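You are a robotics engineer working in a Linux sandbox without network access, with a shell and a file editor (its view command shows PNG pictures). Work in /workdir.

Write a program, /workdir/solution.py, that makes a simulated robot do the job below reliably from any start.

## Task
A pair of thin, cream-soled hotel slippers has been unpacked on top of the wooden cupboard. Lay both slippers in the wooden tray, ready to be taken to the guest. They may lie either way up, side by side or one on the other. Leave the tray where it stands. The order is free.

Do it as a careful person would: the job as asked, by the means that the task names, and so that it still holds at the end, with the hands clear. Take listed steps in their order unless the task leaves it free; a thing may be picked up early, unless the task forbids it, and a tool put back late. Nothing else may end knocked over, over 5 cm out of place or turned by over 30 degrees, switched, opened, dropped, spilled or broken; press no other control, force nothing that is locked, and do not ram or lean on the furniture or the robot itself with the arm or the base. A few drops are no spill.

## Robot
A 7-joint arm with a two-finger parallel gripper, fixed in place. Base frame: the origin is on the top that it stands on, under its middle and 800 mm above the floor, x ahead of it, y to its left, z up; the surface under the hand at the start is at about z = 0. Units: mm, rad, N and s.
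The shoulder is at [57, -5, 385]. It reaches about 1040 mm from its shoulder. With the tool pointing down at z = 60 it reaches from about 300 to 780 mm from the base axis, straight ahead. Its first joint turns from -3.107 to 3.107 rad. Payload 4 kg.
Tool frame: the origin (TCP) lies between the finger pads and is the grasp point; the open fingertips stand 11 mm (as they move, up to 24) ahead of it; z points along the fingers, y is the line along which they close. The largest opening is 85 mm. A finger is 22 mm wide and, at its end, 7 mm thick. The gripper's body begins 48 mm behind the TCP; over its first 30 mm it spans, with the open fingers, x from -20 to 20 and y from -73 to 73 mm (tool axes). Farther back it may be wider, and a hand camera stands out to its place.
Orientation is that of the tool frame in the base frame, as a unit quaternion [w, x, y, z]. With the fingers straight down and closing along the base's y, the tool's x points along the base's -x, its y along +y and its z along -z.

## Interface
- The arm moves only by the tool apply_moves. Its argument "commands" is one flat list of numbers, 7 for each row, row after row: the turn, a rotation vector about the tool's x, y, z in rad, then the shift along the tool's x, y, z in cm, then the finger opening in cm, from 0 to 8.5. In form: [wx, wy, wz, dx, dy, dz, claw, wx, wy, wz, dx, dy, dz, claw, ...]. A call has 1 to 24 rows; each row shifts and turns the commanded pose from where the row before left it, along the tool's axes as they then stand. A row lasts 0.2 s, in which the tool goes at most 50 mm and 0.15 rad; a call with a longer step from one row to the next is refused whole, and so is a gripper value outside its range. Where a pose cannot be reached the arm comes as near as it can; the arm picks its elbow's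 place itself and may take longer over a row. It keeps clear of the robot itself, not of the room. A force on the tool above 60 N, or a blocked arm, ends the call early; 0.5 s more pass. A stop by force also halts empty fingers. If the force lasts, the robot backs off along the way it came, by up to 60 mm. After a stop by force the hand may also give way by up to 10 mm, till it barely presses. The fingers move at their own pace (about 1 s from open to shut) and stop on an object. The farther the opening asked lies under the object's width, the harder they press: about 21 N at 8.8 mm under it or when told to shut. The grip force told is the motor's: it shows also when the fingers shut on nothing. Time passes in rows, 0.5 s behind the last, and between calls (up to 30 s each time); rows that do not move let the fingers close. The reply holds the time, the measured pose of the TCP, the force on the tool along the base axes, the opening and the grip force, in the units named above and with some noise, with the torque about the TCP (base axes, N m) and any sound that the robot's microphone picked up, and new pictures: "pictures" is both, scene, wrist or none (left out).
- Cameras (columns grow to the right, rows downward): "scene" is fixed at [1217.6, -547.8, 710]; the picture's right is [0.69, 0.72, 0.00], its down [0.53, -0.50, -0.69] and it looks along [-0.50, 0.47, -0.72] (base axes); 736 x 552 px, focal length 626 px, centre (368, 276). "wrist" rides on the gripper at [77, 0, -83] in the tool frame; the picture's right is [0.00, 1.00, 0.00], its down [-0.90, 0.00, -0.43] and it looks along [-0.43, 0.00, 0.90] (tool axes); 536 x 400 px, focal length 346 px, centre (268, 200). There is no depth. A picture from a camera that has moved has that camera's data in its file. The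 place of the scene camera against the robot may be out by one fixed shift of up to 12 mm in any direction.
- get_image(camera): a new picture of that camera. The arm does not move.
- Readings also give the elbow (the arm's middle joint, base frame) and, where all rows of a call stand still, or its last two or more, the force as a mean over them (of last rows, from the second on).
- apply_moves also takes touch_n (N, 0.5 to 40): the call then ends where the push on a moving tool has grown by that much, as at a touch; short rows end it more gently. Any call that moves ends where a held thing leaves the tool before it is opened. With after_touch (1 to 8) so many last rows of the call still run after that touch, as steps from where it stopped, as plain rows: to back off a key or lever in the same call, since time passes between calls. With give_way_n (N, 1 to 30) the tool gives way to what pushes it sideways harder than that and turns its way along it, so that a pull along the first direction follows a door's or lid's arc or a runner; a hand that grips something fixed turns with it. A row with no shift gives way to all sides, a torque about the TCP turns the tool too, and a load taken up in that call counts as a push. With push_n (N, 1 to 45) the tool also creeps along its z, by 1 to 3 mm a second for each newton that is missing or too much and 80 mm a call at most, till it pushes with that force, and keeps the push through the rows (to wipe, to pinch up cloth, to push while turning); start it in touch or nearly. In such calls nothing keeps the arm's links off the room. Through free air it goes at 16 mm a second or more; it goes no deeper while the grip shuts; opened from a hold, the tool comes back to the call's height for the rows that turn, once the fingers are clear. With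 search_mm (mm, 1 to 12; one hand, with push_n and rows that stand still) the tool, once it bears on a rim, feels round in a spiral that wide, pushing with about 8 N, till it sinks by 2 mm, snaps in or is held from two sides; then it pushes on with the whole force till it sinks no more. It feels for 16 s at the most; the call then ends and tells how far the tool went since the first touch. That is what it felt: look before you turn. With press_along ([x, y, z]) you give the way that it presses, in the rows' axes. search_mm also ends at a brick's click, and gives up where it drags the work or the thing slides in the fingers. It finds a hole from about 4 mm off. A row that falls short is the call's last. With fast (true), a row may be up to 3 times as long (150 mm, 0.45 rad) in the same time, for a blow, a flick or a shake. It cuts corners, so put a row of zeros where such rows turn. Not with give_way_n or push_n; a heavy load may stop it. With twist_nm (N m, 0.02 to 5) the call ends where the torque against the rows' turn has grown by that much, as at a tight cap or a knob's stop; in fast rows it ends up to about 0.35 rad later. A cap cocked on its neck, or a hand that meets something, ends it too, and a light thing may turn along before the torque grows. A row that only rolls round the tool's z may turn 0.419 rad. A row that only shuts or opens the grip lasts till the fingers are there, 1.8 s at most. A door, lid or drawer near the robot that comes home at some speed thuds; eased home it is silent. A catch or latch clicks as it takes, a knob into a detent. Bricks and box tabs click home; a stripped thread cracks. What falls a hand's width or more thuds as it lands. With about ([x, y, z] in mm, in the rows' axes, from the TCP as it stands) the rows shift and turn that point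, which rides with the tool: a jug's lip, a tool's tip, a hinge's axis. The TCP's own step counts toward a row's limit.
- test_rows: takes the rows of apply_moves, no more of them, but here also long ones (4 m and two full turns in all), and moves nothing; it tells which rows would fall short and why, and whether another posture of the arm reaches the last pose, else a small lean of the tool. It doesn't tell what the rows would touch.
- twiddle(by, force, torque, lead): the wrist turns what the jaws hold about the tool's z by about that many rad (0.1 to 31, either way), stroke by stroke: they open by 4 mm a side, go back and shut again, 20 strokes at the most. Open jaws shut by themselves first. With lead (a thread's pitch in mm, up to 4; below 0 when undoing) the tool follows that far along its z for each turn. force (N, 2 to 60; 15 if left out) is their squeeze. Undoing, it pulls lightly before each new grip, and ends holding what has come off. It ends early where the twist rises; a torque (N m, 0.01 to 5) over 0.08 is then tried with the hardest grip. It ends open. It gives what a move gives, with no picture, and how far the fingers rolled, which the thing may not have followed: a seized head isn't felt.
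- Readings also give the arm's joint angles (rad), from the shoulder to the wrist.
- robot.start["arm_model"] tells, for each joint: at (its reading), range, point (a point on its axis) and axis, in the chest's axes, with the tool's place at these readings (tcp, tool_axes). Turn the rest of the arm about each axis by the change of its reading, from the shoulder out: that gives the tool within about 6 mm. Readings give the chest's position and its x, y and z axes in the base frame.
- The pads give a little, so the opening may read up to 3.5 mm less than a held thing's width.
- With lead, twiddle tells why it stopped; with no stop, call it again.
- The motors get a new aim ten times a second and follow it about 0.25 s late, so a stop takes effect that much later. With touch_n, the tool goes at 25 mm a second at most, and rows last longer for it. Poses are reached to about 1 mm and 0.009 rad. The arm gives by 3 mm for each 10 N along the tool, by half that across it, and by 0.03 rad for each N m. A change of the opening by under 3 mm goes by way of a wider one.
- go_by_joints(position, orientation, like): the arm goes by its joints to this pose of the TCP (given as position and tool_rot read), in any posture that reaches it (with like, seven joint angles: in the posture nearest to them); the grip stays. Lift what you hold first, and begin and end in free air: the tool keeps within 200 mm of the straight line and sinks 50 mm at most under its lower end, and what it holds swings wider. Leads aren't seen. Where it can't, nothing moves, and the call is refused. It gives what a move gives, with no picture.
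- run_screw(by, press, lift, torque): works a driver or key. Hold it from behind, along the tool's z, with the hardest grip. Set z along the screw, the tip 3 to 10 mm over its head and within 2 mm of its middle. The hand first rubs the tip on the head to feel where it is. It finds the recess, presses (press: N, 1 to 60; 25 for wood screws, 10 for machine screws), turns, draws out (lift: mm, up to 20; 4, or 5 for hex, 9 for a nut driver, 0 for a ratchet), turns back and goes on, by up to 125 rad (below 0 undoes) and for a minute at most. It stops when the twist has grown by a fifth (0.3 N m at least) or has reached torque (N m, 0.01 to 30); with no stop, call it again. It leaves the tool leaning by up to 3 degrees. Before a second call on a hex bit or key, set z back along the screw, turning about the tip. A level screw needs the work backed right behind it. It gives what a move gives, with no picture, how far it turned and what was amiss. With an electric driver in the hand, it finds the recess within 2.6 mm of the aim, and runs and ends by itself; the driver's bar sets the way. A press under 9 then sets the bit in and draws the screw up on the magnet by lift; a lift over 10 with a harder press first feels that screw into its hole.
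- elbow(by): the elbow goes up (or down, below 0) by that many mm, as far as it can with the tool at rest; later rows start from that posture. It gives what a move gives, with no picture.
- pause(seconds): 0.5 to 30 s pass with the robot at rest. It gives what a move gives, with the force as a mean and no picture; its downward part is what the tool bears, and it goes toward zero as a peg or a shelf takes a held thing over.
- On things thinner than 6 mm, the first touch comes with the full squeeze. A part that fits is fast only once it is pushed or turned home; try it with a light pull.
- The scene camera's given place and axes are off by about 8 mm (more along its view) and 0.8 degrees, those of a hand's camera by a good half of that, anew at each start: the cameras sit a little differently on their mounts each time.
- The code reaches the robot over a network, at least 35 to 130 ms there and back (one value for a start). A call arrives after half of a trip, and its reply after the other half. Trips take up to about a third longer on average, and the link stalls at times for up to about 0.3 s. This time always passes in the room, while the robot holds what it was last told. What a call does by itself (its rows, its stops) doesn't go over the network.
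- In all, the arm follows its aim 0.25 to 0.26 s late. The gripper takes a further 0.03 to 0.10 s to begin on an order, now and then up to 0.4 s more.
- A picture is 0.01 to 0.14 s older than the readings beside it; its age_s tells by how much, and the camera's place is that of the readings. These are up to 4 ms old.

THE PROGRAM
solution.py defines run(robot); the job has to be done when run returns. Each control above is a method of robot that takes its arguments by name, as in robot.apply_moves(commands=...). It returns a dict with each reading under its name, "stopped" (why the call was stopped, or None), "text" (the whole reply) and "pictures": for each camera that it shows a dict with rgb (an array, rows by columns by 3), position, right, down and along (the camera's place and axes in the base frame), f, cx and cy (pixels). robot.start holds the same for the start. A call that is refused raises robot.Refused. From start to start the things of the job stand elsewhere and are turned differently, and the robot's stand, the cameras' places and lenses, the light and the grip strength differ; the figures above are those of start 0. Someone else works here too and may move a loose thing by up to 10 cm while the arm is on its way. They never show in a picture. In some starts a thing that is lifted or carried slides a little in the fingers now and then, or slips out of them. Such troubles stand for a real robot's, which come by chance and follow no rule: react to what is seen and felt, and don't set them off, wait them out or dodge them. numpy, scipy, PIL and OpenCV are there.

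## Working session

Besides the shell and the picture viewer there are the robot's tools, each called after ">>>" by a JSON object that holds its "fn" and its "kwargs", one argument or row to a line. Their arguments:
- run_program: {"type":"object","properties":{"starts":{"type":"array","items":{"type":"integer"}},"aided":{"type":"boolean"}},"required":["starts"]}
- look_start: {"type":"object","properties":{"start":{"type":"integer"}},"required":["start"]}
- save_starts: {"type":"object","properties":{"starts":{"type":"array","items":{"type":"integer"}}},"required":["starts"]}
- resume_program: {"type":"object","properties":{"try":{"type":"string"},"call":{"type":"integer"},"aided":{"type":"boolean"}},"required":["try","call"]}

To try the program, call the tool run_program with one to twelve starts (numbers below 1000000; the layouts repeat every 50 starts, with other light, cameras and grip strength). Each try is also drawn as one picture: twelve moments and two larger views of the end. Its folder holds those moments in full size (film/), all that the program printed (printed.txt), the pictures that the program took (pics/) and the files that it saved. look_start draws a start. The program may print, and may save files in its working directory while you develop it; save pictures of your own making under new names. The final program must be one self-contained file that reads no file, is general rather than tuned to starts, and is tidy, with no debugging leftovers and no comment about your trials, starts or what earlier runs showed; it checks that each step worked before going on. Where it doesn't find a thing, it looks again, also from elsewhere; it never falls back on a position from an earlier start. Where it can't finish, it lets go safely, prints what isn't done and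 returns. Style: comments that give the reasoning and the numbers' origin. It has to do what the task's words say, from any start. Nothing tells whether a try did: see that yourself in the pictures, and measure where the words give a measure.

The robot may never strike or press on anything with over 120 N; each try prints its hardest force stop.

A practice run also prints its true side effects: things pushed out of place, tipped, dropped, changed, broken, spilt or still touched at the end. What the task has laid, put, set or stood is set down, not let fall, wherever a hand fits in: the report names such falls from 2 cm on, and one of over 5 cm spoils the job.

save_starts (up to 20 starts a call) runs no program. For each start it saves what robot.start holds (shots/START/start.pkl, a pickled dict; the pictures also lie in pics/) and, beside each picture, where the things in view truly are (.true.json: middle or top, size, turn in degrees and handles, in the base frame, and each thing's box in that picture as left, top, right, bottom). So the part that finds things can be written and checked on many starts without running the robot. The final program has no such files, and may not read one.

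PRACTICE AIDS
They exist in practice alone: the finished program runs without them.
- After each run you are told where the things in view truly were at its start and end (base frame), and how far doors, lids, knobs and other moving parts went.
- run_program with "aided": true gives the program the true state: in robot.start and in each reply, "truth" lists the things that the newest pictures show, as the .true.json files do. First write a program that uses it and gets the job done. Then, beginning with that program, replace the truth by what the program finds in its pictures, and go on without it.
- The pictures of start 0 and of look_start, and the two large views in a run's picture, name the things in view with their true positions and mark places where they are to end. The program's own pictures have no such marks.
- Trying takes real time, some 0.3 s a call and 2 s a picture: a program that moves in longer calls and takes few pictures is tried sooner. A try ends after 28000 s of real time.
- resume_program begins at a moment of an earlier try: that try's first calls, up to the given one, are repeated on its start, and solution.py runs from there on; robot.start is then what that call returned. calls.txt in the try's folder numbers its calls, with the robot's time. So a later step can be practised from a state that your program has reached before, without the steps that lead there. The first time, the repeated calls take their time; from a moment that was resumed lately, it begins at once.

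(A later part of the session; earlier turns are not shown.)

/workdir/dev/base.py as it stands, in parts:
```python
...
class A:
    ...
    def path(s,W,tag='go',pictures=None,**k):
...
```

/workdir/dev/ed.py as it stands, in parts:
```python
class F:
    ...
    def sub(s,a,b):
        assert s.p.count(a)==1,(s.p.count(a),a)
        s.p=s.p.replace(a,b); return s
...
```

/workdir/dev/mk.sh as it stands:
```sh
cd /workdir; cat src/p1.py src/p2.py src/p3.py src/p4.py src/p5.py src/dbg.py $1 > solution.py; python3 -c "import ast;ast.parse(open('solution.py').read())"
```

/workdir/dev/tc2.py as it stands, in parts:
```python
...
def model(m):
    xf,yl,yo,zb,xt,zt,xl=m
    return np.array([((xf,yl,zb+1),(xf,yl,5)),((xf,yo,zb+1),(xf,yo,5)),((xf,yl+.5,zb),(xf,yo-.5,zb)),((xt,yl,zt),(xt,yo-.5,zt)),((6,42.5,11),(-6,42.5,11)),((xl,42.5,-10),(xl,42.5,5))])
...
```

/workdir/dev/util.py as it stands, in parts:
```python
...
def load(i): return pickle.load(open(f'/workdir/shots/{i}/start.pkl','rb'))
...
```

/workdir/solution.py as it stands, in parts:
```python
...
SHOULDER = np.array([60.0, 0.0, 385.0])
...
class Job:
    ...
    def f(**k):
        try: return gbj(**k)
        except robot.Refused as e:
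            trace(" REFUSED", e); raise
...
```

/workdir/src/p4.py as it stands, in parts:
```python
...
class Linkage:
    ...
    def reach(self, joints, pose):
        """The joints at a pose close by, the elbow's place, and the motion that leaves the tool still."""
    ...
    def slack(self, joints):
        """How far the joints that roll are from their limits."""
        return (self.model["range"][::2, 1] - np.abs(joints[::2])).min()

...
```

```bash
cd /workdir && cat src/p3.py src/dbg.py
```

```text
# ---------------------------------------------------------------- the hand and its reach

OPEN, TIPS = 85.0, 40.0         # openings: round a heel, and with both fingertips on a sole
SQUEEZE = 65.0                  # presses a heel with 20 to 26 N; with less it swings down, with 35 N it buckles
HEEL_HOLD = -101.0              # the fingers' place along a slipper, where it has just become 85 mm wide
WEDGE = 22.0                    # they come down this much nearer the heel's end, where it is narrower
HOVER, CLEAR, CARRY = 100.0, 135.0, 180.0   # heights: over the tray, over the stand, and with a toe hanging 70 mm down
# Leaning toward the heel brings a heel close to the base within reach, and still holds well.
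HOLDS = list(itertools.product(np.radians([0, -8, -15, -22, -28]), (0.0, np.pi)))
# Where on a sole the fingertips may press, from its middle toward the toe and to the left.
SPOTS = np.array([(0, 0), (40, 0), (-40, 0), (85, 0), (-85, 0), (40, 34), (40, -34)])
STROKE = 22.0                   # how far one pull takes a slipper that the tray stands on


def rotation(pose):
    """The tool's axes for a pose, or for each in an array of poses."""
    flat = pose.reshape(-1, 6)
    lean = Rotation.from_rotvec(flat[:, [5, 4, 3]] * [1, -1, 0]).as_matrix()
    turn = Rotation.from_rotvec(flat[:, 3:4] * [0, 0, 1]).as_matrix()
    return (lean @ turn * [1, -1, -1]).reshape(pose.shape[:-1] + (3, 3))


def pose_of(position, axes, near):
    """The pose with these tool axes, its heading taken round to within half a turn of `near`."""
    sideways = length(axes[:2, 2])
    lean = axes[:2, 2] / max(sideways, 1e-9) * np.arctan2(sideways, -axes[2, 2])
    upright = Rotation.from_rotvec([-lean[1], lean[0], 0]).apply(axes[:, 0])
    return np.r_[position, near + wrap(heading(upright) - near), lean]


def bearing(points):
    return heading(points[..., :2] - SHOULDER[:2])


def to_wrist(pose):
    return pose[..., :3] - WRIST_BACK * rotation(pose)[..., 2] - SHOULDER


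def stretch(pose):
    """From the shoulder to the wrist; the elbow's range allows 244 to 735 mm."""
    return length(to_wrist(pose))


def elbow_spot(pose):
    """Where the elbow is, seen from above, if it stays on top. Close to the base it stands out beyond the wrist."""
    wrist = to_wrist(pose)
    span = length(wrist)
    bend = np.arccos(np.clip((UPPER_ARM ** 2 + span ** 2 - FOREARM ** 2) / (2 * UPPER_ARM * span), -1, 1))
    return SHOULDER[:2] + UPPER_ARM * np.cos(bend + np.arcsin(wrist[..., 2] / span))[..., None] * unit(heading(wrist))


def in_reach(pose):
    return np.abs(stretch(pose) - 484) < 231


def leaned_into_reach(poses):
    """The poses with as little lean toward or away from the base added as brings them within reach."""
    poses = np.array(poses, float)
    for _ in range(30):
        distance = stretch(poses)
        step = 1.0 * (distance > 712) - (distance < 256)
        if not step.any():
            break
        poses[..., 4:] += np.radians(1.5) * step[..., None] * unit(bearing(poses))
    return poses


def raised(pose, z):
    return np.r_[pose[:2], max(pose[2], z), pose[3:]]


def moved(pose, shift=(0, 0), up=0.0):
    return pose + np.r_[shift, up, 0, 0, 0]


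def shifted(pose, shift):
    return pose + np.r_[shift, 0, 0, 0]


def on_tips(spot, turn, lean, gap, z):
    """The pose with the middle of the fingertips over a spot and their lowest corner at height z."""
    pose = np.concatenate([at_height(spot, 0), np.asarray(turn)[..., None], lean], -1)
    axes = rotation(pose)
    pose[..., :3] -= tip_ahead(gap) * axes[..., 2]
    pose[..., 2] += z + np.abs(axes[..., 2, :2]) @ [10, gap / 2 + 5]
    return pose


def hand_points(gap):
    """Points on the fingers, body, wrist and cameras in the tool frame, from the data and from pictures."""
    tip, knuckle = tip_ahead(gap), 52 + gap / 4
    parts = [grid((-x, 0, x), (-outer, -inner, inner, outer), (z,)) for z, x, inner, outer in
             np.linspace((tip, 11, gap / 2, gap / 2 + 7), (-30, 15, gap / 2, knuckle - 8), 5)]
    parts.append(grid((-20, 0, 20), np.linspace(-knuckle, knuckle, 9), (-48, -78)))
    parts += [at_height(46 * unit(np.arange(8) * np.pi / 4), z) for z in (-85, -150, -230, -310)]
    parts.append(grid((55, 70, 85, 100), (-18, 18), (-66, -102)))
    parts.append(grid((82,), (-46, 0, 46), (-115, -160)))
    parts.append(grid((-58,), (-25, 0, 25), (-70, -115)))
    return np.vstack(parts)


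HANDS = {gap: hand_points(gap) for gap in (OPEN, TIPS)}


def hand_at(pose, gap):
    return pose[..., None, :3] + HANDS[gap] @ np.swapaxes(rotation(pose), -1, -2)


def wall_room(cupboard, pose, points):
    """The hand's and the elbow's distance from the room's wall, less margins: the elbow is 90 mm thick and may stray."""
    return np.minimum(cupboard.wall_gap(points).min(-1) - 5, cupboard.wall_gap(elbow_spot(pose)) - 70)


def off_the_wall(cupboard, poses):
    """The poses within reach, and shifted as far as it takes to pass the room's wall."""
    poses = leaned_into_reach(poses)
    lack = np.maximum(8 - wall_room(cupboard, poses, hand_at(poses, OPEN)), 0)
    poses[..., :2] -= lack[..., None] * cupboard.wall_side * cupboard.across
    return leaned_into_reach(poses)


def finger_spots(pose, gap):
    """The corners of both fingertips."""
    corners = grid((-11, 11), (-gap / 2 - 7, -gap / 2, gap / 2, gap / 2 + 7), (tip_ahead(gap),))
    return pose[..., None, :3] + corners @ np.swapaxes(rotation(pose), -1, -2)


# ---------------------------------------------------------------- planning

class Layout:
    """Where things are, and what the hand can do among them."""

    def __init__(self, cupboard, tray, outside, inside, perched):
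        self.cupboard, self.tray = cupboard, tray
        self.outside, self.inside, self.perched = outside, inside, perched
        self.tray_lift = THICKNESS if any(self.under_tray(lie) > 0 for lie in outside) else 0.0
        self.known_places = {}

    def under_tray(self, lie):
        """How deep a slipper reaches under the tray; below zero, its distance from the tray."""
        corners = sole_gap(lie, laid(CORNERS * TRAY_OUT, self.tray)).min()
        return -min(tray_gap(self.tray, laid(OUTLINE, lie)).min(), corners)

    def others(self, lie):
        return [other for other in self.outside + self.perched if other is not lie]

    def tray_room(self, points):
        over = points[..., 2] - rim_height(self.tray, points) - self.tray_lift
        return np.maximum(rim_gap(self.tray, points), over).min(-1)

    def fixed_room(self, pose, points):
        """The least distance from the stand and the room's wall, less a margin."""
        foot = np.maximum(length(points[..., :2]) - FOOT_RADIUS, points[..., 2] - 45)
        column = length(points[..., :2] - SHOULDER[:2]) - COLUMN_RADIUS - 20
        stand = np.minimum.reduce([foot - 8, column, plate_gap(points) - 12]).min(-1)
        return np.minimum(stand, wall_room(self.cupboard, pose, points))

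    def room(self, pose, gap):
        points = hand_at(pose, gap)
        return np.minimum(self.tray_room(points), self.fixed_room(pose, points))

    def sunk(self, pose, lie):
        """How deep the open fingertips would stand in whatever lies under this slipper."""
        tips = finger_spots(pose, OPEN)
        flat = [other for other in self.outside + self.inside if other is not lie]
        return max((ground_height(self.tray, tips, flat) - tips[:, 2]).max(), 0)

    def wound(self, pose):
        """The pose's heading taken round the way that the last joint can go.

        Near that joint's limit the arm helps with its elbow, which swings to the side against
        the turn. So the hand turns far only the way that takes the elbow off the room's wall.
        """
        side, pose = self.cupboard.wall_side, pose.copy()
        pose[..., 3] = bearing(pose) + side * (wrap(side * (pose[..., 3] - bearing(pose)) - 0.65) + 0.65)
        return pose

    @staticmethod
    def twist_cost(pose):
        return 25 * np.maximum(np.abs(pose[..., 3] - bearing(pose)) - 2.0, 0)

    def hold_pose(self, lie, hold, z=0.0):
        """The hand round a slipper's heel. A hold is (lean toward the toe, camera's side from the toe)."""
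        forward = unit(lie[..., 2])
        lean = np.asarray(hold[0])[..., None] * forward
        return self.wound(on_tips(lie[..., :2] + HEEL_HOLD * forward, lie[..., 2] + hold[1], lean, OPEN, z))

    def place(self, hold, start=None):
        """The best (cost, lie, pose) in which to lay down a slipper held so, or None."""
        if hold not in self.known_places:
            self.known_places[hold] = self.places(hold)
        cost, lies, poses = self.known_places[hold]
        if not len(cost):
            return None
        if start is not None:
            cost = cost + 5 * np.abs(poses[:, 3] - start[3]) + 0.02 * length(lies[:, :2] - start[:2])
        best = np.argmin(cost)
        return cost[best], lies[best], poses[best]

    def places(self, hold):
        lies = np.c_[laid(IN_TRAY[:, :2], self.tray), IN_TRAY[:, 2] + self.tray[2]]
        level = self.hold_pose(lies, hold, FLOOR)
        lean = leaned_into_reach(level)[:, 4:]
        poses = on_tips(lies[:, :2] + HEEL_HOLD * unit(lies[:, 2]), level[:, 3], lean, OPEN, FLOOR)
        # Leaning for reach tips the slipper, and what is tipped up falls when let go:
        # 25 degrees leave its middle some 25 mm over the floor. It may not be tipped toe down.
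        tipped = lean - level[:, 4:]
        toe_up = np.degrees((tipped * unit(lies[:, 2])).sum(-1))
        tipped = np.degrees(length(tipped))
        keep = (tipped < 28) & (toe_up > -4) & (stretch(poses) < 718)
        lies, poses, tipped, margin = lies[keep], poses[keep], tipped[keep], IN_TRAY[keep, 3]
        if not len(lies):
            return [], lies, poses
        # Where the knuckles would meet the rim, the hand stops a little higher.
        higher = np.clip(7 - self.room(poses, OPEN), 0, 8)
        poses[:, 2] += higher
        room = self.room(poses, OPEN)
        cost = (tipped + 2.5 * np.maximum(tipped - 12, 0) + 1.5 * np.maximum(32 - margin, 0)
                + np.maximum(20 - room, 0) + 2 * higher + self.twist_cost(poses))
        # A slipper that sticks between the open fingers is stripped off with its heel against an end wall,
        # so places count for more from which the hand can back 10 mm past that point.
        forward = unit(lies[:, 2])
        along = np.cos(lies[:, 2] - self.tray[2])
        heel = seen_from(self.tray, lies[:, :2] - HALF_LENGTH * forward)[:, 0]
        backed = poses.copy()
        backed[:, :2] -= ((TRAY_IN[0] + heel * np.sign(along)) / np.abs(along) + 10)[:, None] * forward
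        cost += 12 * ((np.abs(along) < 0.96) | ~in_reach(backed) | (self.room(backed, OPEN) < 2))
        for other in self.inside:
            cost = cost + 25 * (sole_gap(other, laid(OUTLINE * 0.8, lies)) < 0).mean(-1)
        return cost[room > 6], lies[room > 6], poses[room > 6]

    def picks(self, lie, others, spare=0.0):
        """The ways to take up a flat slipper and lay it in the tray, as (cost, hold, pose), best first."""
        outline = laid(OUTLINE, lie)
        heel = outline[OUTLINE[:, 0] < -60]
        lanes = laid(grid(np.linspace(HEEL_HOLD - WEDGE - 11, HEEL_HOLD + 11, 4), (-50, 0, 50)), lie)
        if (self.under_tray(lie) > 6 or plate_gap(heel).min() < 4 + spare
                or self.cupboard.edge_gap(lie[:2] + HEEL_HOLD * unit(lie[2])) < spare - 15
                or any(sole_gap(other, lanes).min() < 3 + spare for other in others)):
            return []
        poses = self.hold_pose(np.tile(lie, (len(HOLDS), 1)), np.array(HOLDS).T)
        ways = np.stack([poses] + [moved(poses, -WEDGE * unit(lie[2]), up) for up in (0, 40, 88)], 1)
        usable = (np.abs(stretch(ways) - 484) < 230 - spare).all(-1)
        usable[usable] = self.room(ways[usable], OPEN).min(-1) > 3 + spare
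        return self.priced(itertools.compress(zip(HOLDS, poses), usable))

    def perched_picks(self, state):
        """The same for a slipper on the rim: the hand is tilted with it, and reaches past its underside if it can."""
        forward, left, normal = sole_axes(state)
        underside = sole_at(np.array([[HEEL_HOLD, 0]]), state)[0] - THICKNESS * normal
        found = []
        for lean, side in HOLDS:
            y, z = -np.cos(side) * left, np.sin(lean) * forward - np.cos(lean) * normal
            for depth in (8, 5, 2, -1, -3):
                pose = self.wound(pose_of(underside - depth * normal - tip_ahead(OPEN) * z, np.c_[np.cross(y, z), y, z], 0))
                entry = shifted(pose, -WEDGE * forward)
                ways = np.array([pose] + [shifted(entry, up * normal) for up in (0, 40, 88)])
                if (self.sunk(pose, state) < 1 and self.sunk(entry, state) < 8
                        and in_reach(ways).all() and self.room(ways, OPEN).min() > 1):
                    found.append(((lean, side), pose))
                    break
        return self.priced(found)

    def priced(self, grasps):
        found = []
        for hold, pose in grasps:
            place = self.place(hold, pose)
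            if place:
                found.append((place[0] + self.twist_cost(pose) - 0.6 * np.degrees(hold[0]), hold, pose))
        return sorted(found, key=first)

    def pressing(self, spots, turns, z):
        """Poses with both fingertips on a sole, leaning about the line between them as reach and wall call for."""
        leans = np.radians([0, 5, -5, 10, -10, 15, -15, 20, -20, 25, -25, 30, -30])
        tried = on_tips(np.repeat(spots[:, None], len(leans), 1), np.repeat(turns[:, None], len(leans), 1),
                        leans[:, None] * unit(turns)[:, None], TIPS, z)
        usable = in_reach(tried) & in_reach(tried + [0, 0, 50, 0, 0, 0])
        usable &= (self.cupboard.wall_gap(elbow_spot(tried)) > 76) & (self.cupboard.wall_gap(SHOULDER + to_wrist(tried)) > 80)
        return tried[np.arange(len(spots)), np.argmax(usable, 1)]

    def slipper_room(self, lies):
        """How far slippers that lie so are from the stand's foot and the wall, and from tipping off the edge."""
        outlines = laid(OUTLINE, lies)
        return np.minimum.reduce([length(outlines).min(-1) - FOOT_RADIUS, self.cupboard.wall_gap(outlines).min(-1) + 5,
                                  self.cupboard.edge_gap(lies) - 45, self.cupboard.edge_gap(outlines).min(-1) + 75])

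    def slide_poses(self, states, others, spots=SPOTS, turns=np.arange(4) * np.pi / 2):
        """The best (cost, poses) for two fingertips that take a slipper through these states, or None."""
        found = []
        for spot, turn in itertools.product(spots, turns):
            # Near the sole's edge there is room for both tips only one behind the other.
            if spot[1] and abs(np.cos(turn)) > 0.5:
                continue
            way = sole_at(spot[None], states)[:, 0]
            poses = self.pressing(way[:, :2], states[:, 2] + turn, way[:, 2:])
            middle = poses[len(poses) // 2]
            poses[:, 3] += self.wound(middle)[3] - middle[3]
            tips = finger_spots(poses, TIPS)
            if (not in_reach(poses).all() or np.abs(self.wound(poses)[:, 3] - poses[:, 3]).max() > 1
                    or np.abs(np.diff(poses[:, 4:], axis=0)).max() > 0.3 or self.cupboard.edge_gap(tips).min() < 5
                    or any(sole_gap(other, tips[0]).min() < 0 for other in others)
                    or self.room(np.vstack([poses, raised(poses[0], 70), raised(poses[-1], 70)]), TIPS).min() < 5):
                continue
            found.append((np.abs(spot) @ [0.1, 0.3] + 60 * length(poses[:, 4:]).max() + self.twist_cost(poses).max(), poses))
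        return min(found, key=first, default=None)

    def paths(self, lie):
        """Straight slides from this lie, with or without a turn, and what each costs."""
        changes = np.vstack([grid(np.arange(-150, 211, 30), np.arange(-150, 151, 30), np.arange(-180, 181, 15)),
                             grid(np.arange(-45, 46, 15), np.arange(-45, 46, 15), np.arange(-22.5, 23, 7.5))])
        changes[:, 2] *= np.pi / 180
        changes[:, :2] = turned(changes[:, :2], self.cupboard.angle)
        cost = 15 + 0.1 * length(changes[:, :2]) + 12 * np.abs(changes[:, 2])
        return lie[:3] + changes[:, None] * np.linspace(0, 1, 11)[:, None], cost

    def slides(self, lie, spare, limit=np.inf):
        """Slides that leave a slipper ready to be picked up, as (cost with the pick, poses), best first."""
        others = self.others(lie)
        paths, cost = self.paths(lie)
        outlines = laid(OUTLINE, paths)
        # On the way it may come no nearer to anything than it is, unless there is room to spare.
        room = np.minimum(self.slipper_room(paths), tray_gap(self.tray, outlines).min(-1))
        keep = (room.min(-1) > min(room[0, 0] - 1, 8)) & (room[:, -1] > 8)
        cost += 0.3 * np.maximum(30 - room[:, -1], 0)
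        for other in others:
            cost += 3 * np.maximum(-sole_gap(other, outlines[:, 1:]).min(-1), 0).mean(-1)
        least = min((place[0] for place in map(self.place, HOLDS) if place), default=np.inf)
        found = []
        for index in np.flatnonzero(keep)[np.argsort(cost[keep])][:400]:
            if cost[index] + least >= limit:
                break
            picks = self.picks(paths[index, -1], others, spare)
            if picks and cost[index] + picks[0][0] < limit:
                way = self.slide_poses(np.array([state_of(on) for on in paths[index]]), others)
                if way and cost[index] + picks[0][0] + way[0] < limit:
                    found.insert(0, (cost[index] + picks[0][0] + way[0], way[1]))
                    limit = found[0][0] - 5
        return found

    def perched_slides(self, state):
        """Slides that take a slipper down off the rim, to the side where its low end is, best first."""
        paths, cost = self.paths(state)
        ends = paths[:, -1]
        room = np.minimum(rim_gap(self.tray, laid(OUTLINE, ends)).min(-1), self.slipper_room(ends))
        cost += np.maximum(25 - room, 0)
        # The fingertips press on the low half, if they can side by side along a level line.
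        spots = SPOTS[SPOTS @ state[4:] < 5]
        turns = np.array([0, np.pi]) + np.pi / 2 * (abs(state[5]) > 2 * abs(state[4]))
        found = []
        for index in np.flatnonzero(room > 6)[np.argsort(cost[room > 6])][:300]:
            states = at_rest(self.tray, paths[index], self.outside + self.inside)
            # Where the model rises a little, it would push the other slipper; where it rises much, a wall.
            rise = np.maximum(np.diff(states[:, 3]), 0).sum()
            way = rise < 7 and (self.slide_poses(states, [], spots, turns)
                                or self.slide_poses(states, [], spots, turns + np.pi / 2))
            if way:
                found.append((cost[index] + 8 * rise + way[0], way[1]))
                if len(found) > 20:
                    break
        return sorted(found, key=first)

    def pulls(self, lie):
        """Ways to inch a slipper out from under the tray, as (cost, stop, strokes), best first.

        The fingertips press beside the tray's wall and pull; the tray comes along. They lift and
        go back to `stop`, which puts the tray back, while the slipper stays. Each stroke is a
        pair of poses; it may also swing the free end round the held one, past the stand's foot.
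        """
        body = laid(np.vstack([OUTLINE * scale for scale in (1, 0.6, 0.2)]), lie)
        depth = tray_gap(self.tray, body)
        pinch = body[depth <= max(depth.min(), 0)].mean(0)
        found = []
        for direction, aside in itertools.product(self.tray[2] + np.radians(np.arange(0, 360, 15)), range(-48, 49, 8)):
            out = unit(direction)
            if out @ (lie[:2] - pinch) < 0.3 * length(lie[:2] - pinch):
                continue
            spots = pinch + aside * unit(direction + np.pi / 2) + np.arange(160, -10, -1.0)[:, None] * out
            spots = spots[np.abs(tray_gap(self.tray, spots) - 20) < 25]
            if not len(spots):
                continue
            poses = self.wound(self.pressing(spots, np.full(len(spots), direction + np.pi), THICKNESS + 6))
            stop = poses[np.argmax(self.tray_room(hand_at(poses, TIPS)) < 0)]
            spot = finger_spots(stop, TIPS).mean(0)[:2]
            # A push that meets the wall askew would slide along it.
            square = (tray_gap(self.tray, spot + out) - tray_gap(self.tray, spot))
            if square < 0.8 or sole_gap(lie, finger_spots(stop, TIPS)).max() > 4:
                continue
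            for swing in np.radians([0, 4, -4, 8, -8, 12, -12]):
                option = self.strokes(lie, pinch, spot + 3 * out, stop[3], swing)
                if option:
                    found.append((option[0] + 0.4 * abs(aside) + 60 * (1 - square), stop, option[1]))
        return sorted(found, key=first)

    def strokes(self, lie, pinch, spot, turn, swing):
        others, pull = self.others(lie), -STROKE * unit(turn)
        poses = self.pressing(np.array([spot, pinch + pull + turned(spot - pinch, swing)]), np.array([turn, turn + swing]), THICKNESS)
        spots = finger_spots(poses, TIPS)
        if (not in_reach(poses).all() or self.fixed_room(poses, hand_at(poses, TIPS)).min() < 0
                or self.cupboard.edge_gap(spots).min() < 0 or any(sole_gap(other, spots[0]).min() < 0 for other in others)):
            return None
        cost, usable = self.twist_cost(poses[0]), 0
        for count in range(10):
            if sole_gap(lie, spots[0]).max() <= 4 and usable == count:
                usable += 1
            lie = np.r_[pinch + pull + turned(lie[:2] - pinch, swing), lie[2] + swing]
            cost += 8 + 20 * abs(swing) + 1.5 * max(8 - self.slipper_room(lie), 0) + 6 * (usable <= count)
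            cost += sum(0.5 * max(-sole_gap(other, laid(OUTLINE, lie)).min(), 0) for other in others)
            if self.under_tray(lie) < -12:
                return (cost, [poses] * min(usable, 3)) if usable else None
        return None


def lies_in_tray():
    """Lies in the tray's own frame that fit between its walls, each with its margin."""
    lies = grid(np.arange(-120, 121, 12), np.arange(-60, 61, 10), np.radians(np.arange(0, 360, 7.5)))
    margin = -box_gap(laid(OUTLINE, lies), TRAY_IN).max(-1)
    return np.c_[lies, margin][margin > 11]


IN_TRAY = lies_in_tray()



np.set_printoptions(precision=1, suppress=True, linewidth=200)
LOG = []
def trace(*a, **k):
    with open('trace.txt', 'a') as f: print(*a, file=f, **k)
CUP = []
def trace_move(arm, holding):
    r = arm.reply
    holding and trace("      h", r["finger_gap"], r["grip_force"])
    for w in ("sound", "thud", "click", "heard"):
        if w in r["text"]: trace("      SOUND", r["text"][max(r["text"].find(w) - 40, 0):][:140].replace("\n", "|")); break
    if CUP and CUP[0].wall_gap(np.array(r["elbow"])) < 95:
        trace("      ELBOW %.0f nominal %.0f" % (CUP[0].wall_gap(np.array(r["elbow"])), CUP[0].wall_gap(elbow_spot(arm.aim))), np.array(r["joint angles"]), 't', r['t'])
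def trace_layout(job, views, tray, outside, inside, perched):
    f = lambda l: '(%.0f %.0f %.0f)' % (l[0], l[1], np.degrees(wrap(l[2])))
    CUP[:] = [job.cupboard]
    trace('t %.0f q' % job.arm.reply['t'], np.array(job.arm.reply['joint angles']), 'tray', f(tray), 'out', *map(f, outside), 'in', *map(f, inside), *['perched %s' % (p * [1, 1, 57.3, 1, 57.3, 57.3]) for p in perched])
    LOG.append(0)
    ims = []
    for v in views[:2]:
        im = np.uint8(255 * (v.rgb / 255) ** .7).copy()
        cv2.polylines(im, [cv2.convexHull(np.int32(v.project(tray_body(tray))))], True, (255, 255, 0), 1)
        for S, z in ((outside, 10.5), (inside, 19.5)):
            for s in S:
                cv2.polylines(im, [np.int32(v.project(at_height(laid(SOLE, s), z)) * 16)], True, (255, 0, 255), 1, shift=4)
        for p in perched: cv2.polylines(im, [np.int32(v.project(sole_at(SOLE, p)) * 16)], True, (255, 0, 0), 1, shift=4)
        ims.append(im)
    cv2.imwrite('s%02d.jpg' % len(LOG), np.hstack(ims)[:, :, ::-1])
_init = Arm.__init__
def _logged(self, robot):
    _init(self, robot)
    gbj = robot.go_by_joints
    def f(**k):
        try: return gbj(**k)
        except robot.Refused as e:
            trace(" REFUSED", e); raise
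    robot.go_by_joints = f
Arm.__init__ = _logged
```

```bash
cd /workdir && cat dev/lk.py dev/sum.sh dev/drop.py dev/ed.py; ls runs | tail -5; python3 -c "
import pickle
s=pickle.load(open('shots/0/start.pkl','rb'))
print(s['arm_model'])"
```

```text
exec(open('dev/ik.py').read().split("if __name__")[0]); exec(open('src/p4.py').read())
import time
E=[];H=[]
for M,a,b in CASES:
    L=Linkage({'arm_model':M,'chest axes':np.eye(3),'chest position':[0,0,384.7]})
    q=np.array(a['q']); t0=time.time()
    st=steps(np.array(a['aim']),np.array(b['aim']))
    for s in st: q,e,_=L.reach(q,s)
    E.append(length(e-b['elbow'])); dt=(time.time()-t0)/len(st)
    q=np.array(b['q']); p=np.array(b['aim'])
    for way in (1,-1):
        P=[q]+list(L.postures(q,p,way))
        for u,v in zip(P,P[3:]):
            c=L.chain((u+v)/2); H.append((length(c[2]-p[:3]),np.degrees(length(cv2.Rodrigues(c[3]@rotation(p).T)[0].ravel())),length(L.chain(v)[2]-p[:3]),v[3],abs(v[1]),abs(v[5])))
print(np.percentile(E,[50,75,90,95]),dt); print(np.percentile(H,[50,90,99,100],axis=0))
# usage: sh dev/sum.sh RUNPREFIX
for d in /workdir/runs/$1_*; do f=$d/trace.txt; printf "%s" "$(basename $d)"; grep -E "^pick_and|^slide|^pull|perched|toe |gap |SETBACK|ELBOW|SOUND|still held|out of reach" $f | awk '/perched/{printf " ~"} /^pick_and/{printf " P"} /^slide/{printf " S"} /^pull/{printf " U"} /  gap /{printf "(%d)",$3} /  toe /{printf " %s",$2} /SETBACK/{printf " [%s]",substr($0,9,44)} /ELBOW/{printf " E%s",$2} /SOUND/{printf " SOUND"} /still held/{printf " HELD"} /out of reach/{printf " OOR"}'; echo; done


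_carry = Job.carry
_state = {"n": 0}
def _dropping(self, hold, lie, goal, pose, trail):
    _state["n"] += 1
    rng = np.random.default_rng(int(self.robot.start["pictures"]["scene"]["rgb"].sum()) % 100000)
    which, share = rng.integers(1, 3), rng.uniform(0.15, 0.9)
    if _state["n"] != which:
        return _carry(self, hold, lie, goal, pose, trail)
    calls = []
    self.sweep = lambda *p, **k: calls.extend(p)
    _carry(self, hold, lie, goal, pose, [])
    del self.sweep
    self.sweep(*calls[:max(int(share * len(calls)), 1)], stride=25, turn=0.1)
    self.arm.grip(OPEN)
    self.arm.go(self.arm.aim, self.arm.aim, self.arm.aim)
    self.arm.go(moved(self.arm.aim, up=30), moved(self.arm.aim, up=0), fast=True)
    self.arm.grip(SQUEEZE)
    r = self.robot.get_image(camera="scene")
    trace("DROPPED", which, "%.2f" % share, self.arm.holds(), [t for t in r.get("truth", []) if "slipper" in str(t)])
    raise Setback("harness drop")
Job.carry = _dropping
class F:
    def __init__(s,n): s.n=f'/workdir/src/{n}.py'; s.p=open(s.n).read()
    def sub(s,a,b):
        assert s.p.count(a)==1,(s.p.count(a),a)
        s.p=s.p.replace(a,b); return s
    def cut(s,a,b,new):
        i=s.p.index(a); j=s.p.index(b,i); s.p=s.p[:i]+new+s.p[j:]; return s
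    def __enter__(s): return s
    def __exit__(s,t,*a):
        if t is None: open(s.n,'w').write(s.p)
033_start283
033_start287
033_start293
034_start1
034_start3
{'at': [-0.49271, 0.89151, -1.08455, 1.47341, 0.80617, 1.26432, 2.45847], 'range': [[-3.05433, 3.05433], [-2.19911, 2.19911], [-3.05433, 3.05433], [0.03491, 2.53073], [-3.05433, 3.05433], [-2.04204, 2.04204], [-3.05433, 3.05433]], 'point': [[60.0, 0.0, -128.3], [57.5, -4.7, 0.0], [198.7, -87.8, 132.2], [341.2, -160.9, 268.8], [493.7, -31.3, 210.5], [572.1, 32.6, 178.6], [572.1, 32.7, 11.2]], 'axis': [[0.0, 0.0, 1.0], [0.473, 0.8811, 0.0], [-0.6855, 0.368, -0.6283], [-0.2684, 0.6744, 0.6879], [-0.7403, -0.6013, 0.3007], [-0.6306, 0.7761, -0.0006], [-0.0012, -0.0002, 1.0]], 'slides': [False, False, False, False, False, False, False], 'tcp': [572.3, 32.8, -130.9], 'tool_axes': [[-1.0, 0.0008, -0.0012], [0.0008, 1.0, 0.0002], [0.0012, 0.0002, -1.0]]}
```

```bash
cd /workdir && python3 - <<'E'
import sys; sys.path.insert(0,'dev')
from ed import F
with F('p4') as f:
    f.sub('''            joints, _, onward = self.reach(joints + swing / 4, pose)
            swing = onward * np.sign(onward @ swing)
            if self.slack(joints) < 0.1:
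                return
''','''            joints, elbow, onward = self.reach(joints + swing / 4, pose)
            swing = onward * np.sign(onward @ swing)
            # No joint may meet its limit, and the elbow stays as high as the shoulder, far over everything.
            if (np.abs(joints) > self.model["range"][:, 1] - 0.05).any() or elbow[2] < SHOULDER[2]:
                return
''')
    f.sub("best[::-3][::-1]","best[::-2][::-1]")
E
sed -i 's/zip(P,P\[3:\])/zip(P,P[2:])/' dev/lk.py; python3 dev/lk.py; sh dev/mk.sh; tail -3 solution.py
```

```text
[ 5.1   9.25 28.97 70.69] 0.0012077093124389648
[[2.95 0.55 0.   2.28 0.72 0.48]
 [5.21 0.95 0.   2.47 1.36 1.42]
 [6.12 1.07 0.   2.48 1.55 1.79]
 [6.91 1.17 0.12 2.48 1.58 1.96]]
            trace(" REFUSED", e); raise
    robot.go_by_joints = f
Arm.__init__ = _logged
```

```bash
cd /workdir && python3 - <<'E'
import sys; sys.path.insert(0,'dev')
from ed import F
with F('p4') as f:
    f.sub('''            # No joint may meet its limit, and the elbow stays as high as the shoulder, far over everything.
            if (np.abs(joints) > self.model["range"][:, 1] - 0.05).any() or elbow[2] < SHOULDER[2]:
''','''            # No joint that turns may meet its limit, and the elbow stays as high as the shoulder, far over everything.
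            if np.delete(self.model["range"][:, 1] - np.abs(joints), 3).min() < 0.1 or elbow[2] < SHOULDER[2]:
''')
E
python3 dev/lk.py; sh dev/mk.sh
```

```text
[ 5.1   9.25 28.97 70.69] 0.002179086208343506
[[2.87 0.54 0.   2.32 0.7  0.48]
 [5.16 0.95 0.   2.48 1.32 1.38]
 [6.08 1.07 0.   2.51 1.55 1.76]
 [6.91 1.17 0.12 2.51 1.57 1.91]]
```

>>> {"fn": "run_program", "kwargs": {
  "starts": [257,207,234,208,210,240,236,224,241,284]
}}

```text
start 257: the program ran to its end; ended at 138 s after 72 calls; force stops 0; side effects: none; picture: runs/035_start257/film.png
truly, at the start (base frame, mm): grey-edged slipper middle [310.0, -27.0, 6.0]; tea tray top [630.0, 87.0, 9.0], turned -162.0 degrees; grey-edged slipper middle [221.0, 93.0, 6.0]; wooden tray middle [630.0, 87.0, 31.0], turned -162.0 degrees
truly, at the end (base frame, mm): grey-edged slipper middle [657.0, 103.0, 23.0]; tea tray top [635.0, 89.0, 9.0], turned -162.0 degrees; grey-edged slipper middle [582.0, 98.0, 15.0]; wooden tray middle [635.0, 89.0, 31.0], turned -162.0 degrees
truly, parts that move: top amenity cupboard drawer slides from 0 (shut) to 308 (open) mm: 0 at the start, 0 to 0 on the way, 0 at the end; left amenity cupboard door turns from 0 (shut) to 108 (open) degrees: 0 at the start, 0 to 0 on the way, 0 at the end; middle amenity cupboard drawer slides from 0 (shut) to 308 (open) mm: 0 at the start, 0 to 0 on the way, 0 at the end
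Both slippers lie in the tray.

start 207: the program ran to its end; ended at 141 s after 70 calls; force stops 0; side effects: none; picture: runs/035_start207/film.png
truly, at the start (base frame, mm): grey-edged slipper middle [310.0, -27.0, 6.0]; tea tray top [630.0, 87.0, 9.0], turned -162.0 degrees; grey-edged slipper middle [221.0, 93.0, 6.0]; wooden tray middle [630.0, 87.0, 31.0], turned -162.0 degrees
truly, at the end (base frame, mm): grey-edged slipper middle [677.0, 97.0, 23.0]; tea tray top [642.0, 91.0, 9.0], turned -162.0 degrees; grey-edged slipper middle [622.0, 109.0, 15.0]; wooden tray middle [642.0, 91.0, 31.0], turned -162.0 degrees
truly, parts that move: top amenity cupboard drawer slides from 0 (shut) to 308 (open) mm: 0 at the start, 0 to 0 on the way, 0 at the end; left amenity cupboard door turns from 0 (shut) to 108 (open) degrees: 0 at the start, 0 to 0 on the way, 0 at the end
Both slippers lie in the tray.

start 234: the program ran to its end; ended at 187 s after 94 calls; force stops 0; side effects: none; picture: runs/035_start234/film.png
truly, at the start (base frame, mm): grey-edged slipper middle [362.0, -78.0, 6.0]; tea tray top [970.0, -6.0, 9.0], turned -74.0 degrees; grey-edged slipper middle [358.0, 69.0, 6.0]
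truly, at the end (base frame, mm): grey-edged slipper middle [946.0, -33.0, 23.0]; tea tray top [970.0, -6.0, 9.0], turned -74.0 degrees; grey-edged slipper middle [971.0, 3.0, 15.0]
truly, parts that move: top amenity cupboard drawer slides from 0 (shut) to 308 (open) mm: 0 at the start, 0 to 0 on the way, 0 at the end; middle amenity cupboard drawer slides from 0 (shut) to 308 (open) mm: 0 at the start, 0 to 0 on the way, 0 at the end; left amenity cupboard door turns from 0 (shut) to 108 (open) degrees: 0 at the start, 0 to 0 on the way, 0 at the end
Both slippers lie in the tray.

start 208: the program ran to its end; ended at 370 s after 197 calls; force stops 0; side effects: none; picture: runs/035_start208/film.png
truly, at the start (base frame, mm): grey-edged slipper middle [307.0, -44.0, 6.0]; tea tray top [515.0, 58.0, 14.0], turned -97.0 degrees; grey-edged slipper middle [284.0, 114.0, 6.0]; wooden tray middle [516.0, 58.0, 36.0], turned -97.0 degrees
truly, at the end (base frame, mm): grey-edged slipper middle [533.0, 69.0, 22.0]; tea tray top [512.0, 66.0, 9.0], turned -97.0 degrees; grey-edged slipper middle [494.0, 123.0, 15.0]; wooden tray middle [512.0, 66.0, 31.0], turned -97.0 degrees
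truly, parts that move: top amenity cupboard drawer slides from 0 (shut) to 308 (open) mm: 0 at the start, 0 to 0 on the way, 0 at the end; middle amenity cupboard drawer slides from 0 (shut) to 308 (open) mm: 0 at the start, 0 to 0 on the way, 0 at the end; left amenity cupboard door turns from 0 (shut) to 108 (open) degrees: 0 at the start, 0 to 0 on the way, 0 at the end
Both slippers lie in the tray.

start 210: the program ran to its end; ended at 139 s after 71 calls; force stops 0; side effects: none; picture: runs/035_start210/film.png
truly, at the start (base frame, mm): grey-edged slipper middle [316.0, -39.0, 16.0]; tea tray top [651.0, -11.0, 12.0], turned -179.0 degrees; grey-edged slipper middle [268.0, 123.0, 6.0]; wooden tray middle [651.0, -11.0, 34.0], turned -179.0 degrees
truly, at the end (base frame, mm): grey-edged slipper middle [690.0, 15.0, 23.0]; tea tray top [663.0, -8.0, 9.0], turned -179.0 degrees; grey-edged slipper middle [618.0, 2.0, 15.0]; wooden tray middle [663.0, -8.0, 31.0], turned -179.0 degrees
truly, parts that move: top amenity cupboard drawer slides from 0 (shut) to 308 (open) mm: 0 at the start, 0 to 0 on the way, 0 at the end; left amenity cupboard door turns from 0 (shut) to 108 (open) degrees: 0 at the start, 0 to 0 on the way, 0 at the end; middle amenity cupboard drawer slides from 0 (shut) to 308 (open) mm: 0 at the start, 0 to 0 on the way, 0 at the end
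Both slippers lie in the tray.

start 240: the program ran to its end; ended at 265 s after 138 calls; force stops 0; side effects: none; picture: runs/035_start240/film.png
truly, at the start (base frame, mm): grey-edged slipper middle [334.0, 32.0, 6.0]; tea tray top [614.0, 125.0, 13.0], turned 7.0 degrees; grey-edged slipper middle [160.0, 103.0, 8.0]; wooden tray middle [615.0, 125.0, 35.0], turned 7.0 degrees
truly, at the end (base frame, mm): grey-edged slipper middle [662.0, 128.0, 23.0]; tea tray top [614.0, 127.0, 9.0], turned 7.0 degrees; grey-edged slipper middle [564.0, 142.0, 15.0]; wooden tray middle [614.0, 127.0, 31.0], turned 7.0 degrees
truly, parts that move: top amenity cupboard drawer slides from 0 (shut) to 308 (open) mm: 0 at the start, 0 to 0 on the way, 0 at the end; left amenity cupboard door turns from 0 (shut) to 108 (open) degrees: 0 at the start, 0 to 0 on the way, 0 at the end; middle amenity cupboard drawer slides from 0 (shut) to 308 (open) mm: 0 at the start, 0 to 0 on the way, 0 at the end
Both slippers lie in the tray.

start 236: the program ran to its end; ended at 457 s after 250 calls; force stops 0; side effects: none; picture: runs/035_start236/film.png
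truly, at the start (base frame, mm): grey-edged slipper middle [339.0, -91.0, 6.0]; tea tray top [564.0, -45.0, 14.0], turned 177.0 degrees; grey-edged slipper middle [352.0, 65.0, 6.0]; wooden tray middle [564.0, -45.0, 36.0], turned 177.0 degrees
truly, at the end (base frame, mm): grey-edged slipper middle [507.0, -78.0, 15.0]; tea tray top [553.0, -55.0, 9.0], turned -179.0 degrees; grey-edged slipper middle [557.0, -29.0, 20.0]; wooden tray middle [553.0, -55.0, 31.0], turned -179.0 degrees
truly, parts that move: top amenity cupboard drawer slides from 0 (shut) to 308 (open) mm: 0 at the start, 0 to 0 on the way, 0 at the end; left amenity cupboard door turns from 0 (shut) to 108 (open) degrees: 0 at the start, 0 to 0 on the way, 0 at the end; middle amenity cupboard drawer slides from 0 (shut) to 308 (open) mm: 0 at the start, 0 to 0 on the way, 0 at the end
Both slippers lie in the tray.

start 224: the program ran to its end; ended at 185 s after 92 calls; force stops 0; side effects: none; picture: runs/035_start224/film.png
truly, at the start (base frame, mm): grey-edged slipper middle [28.0, 362.0, 6.0]; tea tray top [-21.0, 897.0, 9.0], turned -70.0 degrees; grey-edged slipper middle [-119.0, 358.0, 6.0]
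truly, at the end (base frame, mm): grey-edged slipper middle [-44.0, 889.0, 24.0]; tea tray top [-21.0, 897.0, 9.0], turned -70.0 degrees; grey-edged slipper middle [-51.0, 884.0, 15.0]
truly, parts that move: top amenity cupboard drawer slides from 0 (shut) to 308 (open) mm: 0 at the start, 0 to 0 on the way, 0 at the end; middle amenity cupboard drawer slides from 0 (shut) to 308 (open) mm: 0 at the start, 0 to 0 on the way, 0 at the end
Both slippers lie in the tray.

start 241: the program ran to its end; ended at 188 s after 92 calls; force stops 0; side effects: none; picture: runs/035_start241/film.png
truly, at the start (base frame, mm): grey-edged slipper middle [362.0, -28.0, 6.0]; tea tray top [997.0, 35.0, 9.0], turned -49.0 degrees; grey-edged slipper middle [358.0, 119.0, 6.0]
truly, at the end (base frame, mm): grey-edged slipper middle [1005.0, 50.0, 21.0]; tea tray top [997.0, 35.0, 9.0], turned -49.0 degrees; grey-edged slipper middle [967.0, 12.0, 15.0]
truly, parts that move: top amenity cupboard drawer slides from 0 (shut) to 308 (open) mm: 0 at the start, 0 to 0 on the way, 0 at the end; middle amenity cupboard drawer slides from 0 (shut) to 308 (open) mm: 0 at the start, 0 to 0 on the way, 0 at the end
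Both slippers lie in the tray.

start 284: the program ran to its end; ended at 188 s after 94 calls; force stops 0; side effects: none; picture: runs/035_start284/film.png
truly, at the start (base frame, mm): grey-edged slipper middle [362.0, -78.0, 6.0]; tea tray top [970.0, -6.0, 9.0], turned -74.0 degrees; grey-edged slipper middle [358.0, 69.0, 6.0]; top amenity cupboard drawer middle [550.0, -47.0, -170.0], slid to 0.0 (shut 0.0, open 308.0)
truly, at the end (base frame, mm): grey-edged slipper middle [937.0, -13.0, 21.0]; tea tray top [970.0, -6.0, 9.0], turned -74.0 degrees; grey-edged slipper middle [987.0, 8.0, 15.0]
truly, parts that move: top amenity cupboard drawer slides from 0 (shut) to 308 (open) mm: 0 at the start, 0 to 0 on the way, 0 at the end; middle amenity cupboard drawer slides from 0 (shut) to 308 (open) mm: 0 at the start, 0 to 0 on the way, 0 at the end; left amenity cupboard door turns from 0 (shut) to 108 (open) degrees: 0 at the start, 0 to 0 on the way, 0 at the end
Both slippers lie in the tray.
```

```bash
cd /workdir && sh dev/sum.sh 035; for d in runs/035_*; do echo "== $d"; grep -E "risk|got|ELBOW|REFUSED|stop:|SETBACK" $d/trace.txt; done
```

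```text
035_start207 P(28) 207 207 P(28) 208 217
035_start208 U U U P(26) 267 291 S S P(26) 284 275
035_start210 P(33) 291 291 P(33) 281 294
035_start224 P(18) 216 189 S P(19) 217 217
035_start234 P(19) 216 305 S P(20) 199 262
035_start236 U U U S P(24) 260 187 U U S P(25) 242 250
035_start240 S P(29) 259 253 U S P(28) 209 216
035_start241 P(23) 208 302 S P(23) 190 260
035_start257 P(28) 257 278 P(29) 199 191
035_start284 P(18) 216 303 S P(19) 190 236
== runs/035_start207
== runs/035_start208
   stop: stopped in row 3: the held thing left the tool; the commanded pose is now the measured one
   stop: stopped in row 3: the held thing left the tool; the commanded pose is now the measured one
   stop: stopped in row 3: the held thing left the tool; the commanded pose is now the measured one
      risk 59 > 0 3 [ 0.   0.6 -0.3  1.   0.2  1.6 -0.1]
         got [ 0.3  0.6  0.3  1.  -0.2  1.6  0.1] off 0.03
   stop: stopped in row 3: the held thing left the tool; the commanded pose is now the measured one
   stop: stopped in row 4: the held thing left the tool; the commanded pose is now the measured one
== runs/035_start210
== runs/035_start224
   stop: stopped in row 3: the held thing left the tool; the commanded pose is now the measured one
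== runs/035_start234
      risk 17 > 0 1 [-0.9  0.4 -0.4  2.5  0.1  0.2  0.6]
         got [-1.   0.4 -0.5  2.5  0.2  0.2  0.5] off 0.02
      risk 47 > 1 2 [ 0.7  0.5  0.5  2.2 -0.1  0.4 -1. ]
         got [ 0.5  0.5  0.3  2.2  0.2  0.4 -1.2] off 0.02
== runs/035_start236
   stop: stopped in row 3: the held thing left the tool; the commanded pose is now the measured one
   stop: stopped in row 3: the held thing left the tool; the commanded pose is now the measured one
   stop: stopped in row 3: the held thing left the tool; the commanded pose is now the measured one
   stop: stopped in row 3: the held thing left the tool; the commanded pose is now the measured one
   stop: stopped in row 3: the held thing left the tool; the commanded pose is now the measured one
   stop: stopped in row 3: the held thing left the tool; the commanded pose is now the measured one
   stop: stopped in row 3: the held thing left the tool; the commanded pose is now the measured one
   stop: stopped in row 3: the held thing left the tool; the commanded pose is now the measured one
== runs/035_start240
      risk 12 > 12 0 [-0.6  0.7 -1.2  1.6  0.7  1.3  2.5]
      risk 16 > 0 2 [ 0.2  0.7 -0.1  0.8  0.   1.5 -0. ]
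         got [ 0.3  0.7  0.3  0.8 -0.2  1.5  0.1] off 0.02
== runs/035_start241
      risk 15 > 15 0 [-0.8  0.6 -1.3  1.7  0.6  1.3  2.5]
== runs/035_start257
      risk 38 > 0 2 [ 0.   0.7 -0.3  0.9  0.2  1.5 -0.1]
         got [ 0.2  0.6  0.1  0.9 -0.   1.5  0. ] off 0.01
== runs/035_start284
      risk 63 > 0 3 [ 0.7  0.5  0.5  2.2 -0.2  0.4 -0.8]
         got [ 0.4  0.5  0.2  2.2  0.3  0.4 -1.2] off 0.01
```

```bash
cd /workdir && sh dev/mk.sh dev/drop.py
```

```text
(no output)
```

>>> {"fn": "run_program", "kwargs": {
  "starts": [257,207,234,210,241,224,219,231],
  "aided": true
}}

```text
start 257: the program ran to its end; ended at 186 s after 103 calls; force stops 0; side effects: none; picture: runs/036_start257/film.png
truly, at the start (base frame, mm): grey-edged slipper middle [310.0, -27.0, 6.0]; tea tray top [630.0, 87.0, 9.0], turned -162.0 degrees; grey-edged slipper middle [221.0, 93.0, 6.0]; wooden tray middle [630.0, 87.0, 31.0], turned -162.0 degrees
truly, at the end (base frame, mm): grey-edged slipper middle [672.0, 110.0, 23.0]; tea tray top [640.0, 90.0, 9.0], turned -162.0 degrees; grey-edged slipper middle [586.0, 97.0, 15.0]; wooden tray middle [640.0, 90.0, 31.0], turned -162.0 degrees
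truly, parts that move: top amenity cupboard drawer slides from 0 (shut) to 308 (open) mm: 0 at the start, 0 to 0 on the way, 0 at the end; left amenity cupboard door turns from 0 (shut) to 108 (open) degrees: 0 at the start, 0 to 0 on the way, 0 at the end; middle amenity cupboard drawer slides from 0 (shut) to 308 (open) mm: 0 at the start, 0 to 0 on the way, 0 at the end
Trying again: harness drop.
Both slippers lie in the tray.

start 207: the program ran to its end; ended at 190 s after 101 calls; force stops 0; side effects: none; picture: runs/036_start207/film.png
truly, at the start (base frame, mm): grey-edged slipper middle [310.0, -27.0, 6.0]; tea tray top [630.0, 87.0, 9.0], turned -162.0 degrees; grey-edged slipper middle [221.0, 93.0, 6.0]; wooden tray middle [630.0, 87.0, 31.0], turned -162.0 degrees
truly, at the end (base frame, mm): grey-edged slipper middle [671.0, 108.0, 23.0]; tea tray top [640.0, 90.0, 9.0], turned -162.0 degrees; grey-edged slipper middle [590.0, 103.0, 15.0]; wooden tray middle [640.0, 90.0, 31.0], turned -162.0 degrees
truly, parts that move: top amenity cupboard drawer slides from 0 (shut) to 308 (open) mm: 0 at the start, 0 to 0 on the way, 0 at the end; left amenity cupboard door turns from 0 (shut) to 108 (open) degrees: 0 at the start, 0 to 0 on the way, 0 at the end
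Trying again: harness drop.
Both slippers lie in the tray.

start 234: the program ran to its end; ended at 229 s after 123 calls; force stops 0; side effects: none; picture: runs/036_start234/film.png
truly, at the start (base frame, mm): grey-edged slipper middle [362.0, -78.0, 6.0]; tea tray top [970.0, -6.0, 9.0], turned -74.0 degrees; grey-edged slipper middle [358.0, 69.0, 6.0]
truly, at the end (base frame, mm): grey-edged slipper middle [943.0, -34.0, 22.0]; tea tray top [970.0, -6.0, 9.0], turned -74.0 degrees; grey-edged slipper middle [971.0, 4.0, 15.0]
truly, parts that move: top amenity cupboard drawer slides from 0 (shut) to 308 (open) mm: 0 at the start, 0 to 0 on the way, 0 at the end; middle amenity cupboard drawer slides from 0 (shut) to 308 (open) mm: 0 at the start, 0 to 0 on the way, 0 at the end; left amenity cupboard door turns from 0 (shut) to 108 (open) degrees: 0 at the start, 0 to 0 on the way, 0 at the end
Trying again: harness drop.
Both slippers lie in the tray.

start 210: the program ran to its end; ended at 189 s after 102 calls; force stops 0; side effects: none; picture: runs/036_start210/film.png
truly, at the start (base frame, mm): grey-edged slipper middle [316.0, -39.0, 16.0]; tea tray top [651.0, -11.0, 12.0], turned -179.0 degrees; grey-edged slipper middle [268.0, 123.0, 6.0]; wooden tray middle [651.0, -11.0, 34.0], turned -179.0 degrees
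truly, at the end (base frame, mm): grey-edged slipper middle [693.0, 21.0, 23.0]; tea tray top [660.0, -9.0, 9.0], turned -179.0 degrees; grey-edged slipper middle [610.0, 4.0, 15.0]; wooden tray middle [660.0, -9.0, 31.0], turned -179.0 degrees
truly, parts that move: top amenity cupboard drawer slides from 0 (shut) to 308 (open) mm: 0 at the start, 0 to 0 on the way, 0 at the end; left amenity cupboard door turns from 0 (shut) to 108 (open) degrees: 0 at the start, 0 to 0 on the way, 0 at the end; middle amenity cupboard drawer slides from 0 (shut) to 308 (open) mm: 0 at the start, 0 to 0 on the way, 0 at the end
Trying again: harness drop.
Both slippers lie in the tray.

start 241: the program ran to its end; ended at 268 s after 139 calls; force stops 0; side effects: none; picture: runs/036_start241/film.png
truly, at the start (base frame, mm): grey-edged slipper middle [362.0, -28.0, 6.0]; tea tray top [997.0, 35.0, 9.0], turned -49.0 degrees; grey-edged slipper middle [358.0, 119.0, 6.0]
truly, at the end (base frame, mm): grey-edged slipper middle [976.0, 11.0, 25.0]; tea tray top [997.0, 35.0, 9.0], turned -49.0 degrees; grey-edged slipper middle [973.0, 12.0, 15.0]
truly, parts that move: top amenity cupboard drawer slides from 0 (shut) to 308 (open) mm: 0 at the start, 0 to 0 on the way, 0 at the end; middle amenity cupboard drawer slides from 0 (shut) to 308 (open) mm: 0 at the start, 0 to 0 on the way, 0 at the end
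Trying again: harness drop.
Both slippers lie in the tray.

start 224: the program ran to its end; ended at 230 s after 118 calls; force stops 0; side effects: none; picture: runs/036_start224/film.png
truly, at the start (base frame, mm): grey-edged slipper middle [28.0, 362.0, 6.0]; tea tray top [-21.0, 897.0, 9.0], turned -70.0 degrees; grey-edged slipper middle [-119.0, 358.0, 6.0]
truly, at the end (base frame, mm): grey-edged slipper middle [-38.0, 874.0, 24.0]; tea tray top [-21.0, 897.0, 9.0], turned -70.0 degrees; grey-edged slipper middle [-51.0, 884.0, 15.0]
truly, parts that move: top amenity cupboard drawer slides from 0 (shut) to 308 (open) mm: 0 at the start, 0 to 0 on the way, 0 at the end; middle amenity cupboard drawer slides from 0 (shut) to 308 (open) mm: 0 at the start, 0 to 0 on the way, 0 at the end
Trying again: harness drop.
Both slippers lie in the tray.

start 219: the program ran to its end; ended at 245 s after 121 calls; force stops 0; side effects: none; picture: runs/036_start219/film.png
truly, at the start (base frame, mm): grey-edged slipper middle [362.0, -28.0, 6.0]; tea tray top [910.0, -24.0, 9.0], turned -6.0 degrees; grey-edged slipper middle [358.0, 119.0, 6.0]
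truly, at the end (base frame, mm): grey-edged slipper middle [909.0, -54.0, 20.0]; tea tray top [910.0, -24.0, 9.0], turned -6.0 degrees; grey-edged slipper middle [919.0, 8.0, 15.0]
truly, parts that move: top amenity cupboard drawer slides from 0 (shut) to 308 (open) mm: 0 at the start, 0 to 0 on the way, 0 at the end; middle amenity cupboard drawer slides from 0 (shut) to 308 (open) mm: 0 at the start, 0 to 0 on the way, 0 at the end
Trying again: harness drop.
Both slippers lie in the tray.

start 231: the program ran to its end; ended at 163 s after 92 calls; force stops 0; side effects: none; picture: runs/036_start231/film.png
truly, at the start (base frame, mm): grey-edged slipper middle [362.0, -28.0, 6.0]; tea tray top [705.0, 86.0, 12.0], turned -167.0 degrees; grey-edged slipper middle [345.0, 116.0, 6.0]; wooden tray middle [705.0, 86.0, 34.0], turned -167.0 degrees
truly, at the end (base frame, mm): grey-edged slipper middle [707.0, 65.0, 16.0]; tea tray top [704.0, 85.0, 9.0], turned -166.0 degrees; grey-edged slipper middle [627.0, 110.0, 20.0]; wooden tray middle [704.0, 85.0, 31.0], turned -166.0 degrees
truly, parts that move: top amenity cupboard drawer slides from 0 (shut) to 308 (open) mm: 0 at the start, 0 to 0 on the way, 0 at the end; left amenity cupboard door turns from 0 (shut) to 108 (open) degrees: 0 at the start, 0 to 0 on the way, 0 at the end; middle amenity cupboard drawer slides from 0 (shut) to 308 (open) mm: 0 at the start, 0 to 0 on the way, 0 at the end
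Trying again: harness drop.
Both slippers lie in the tray.
```

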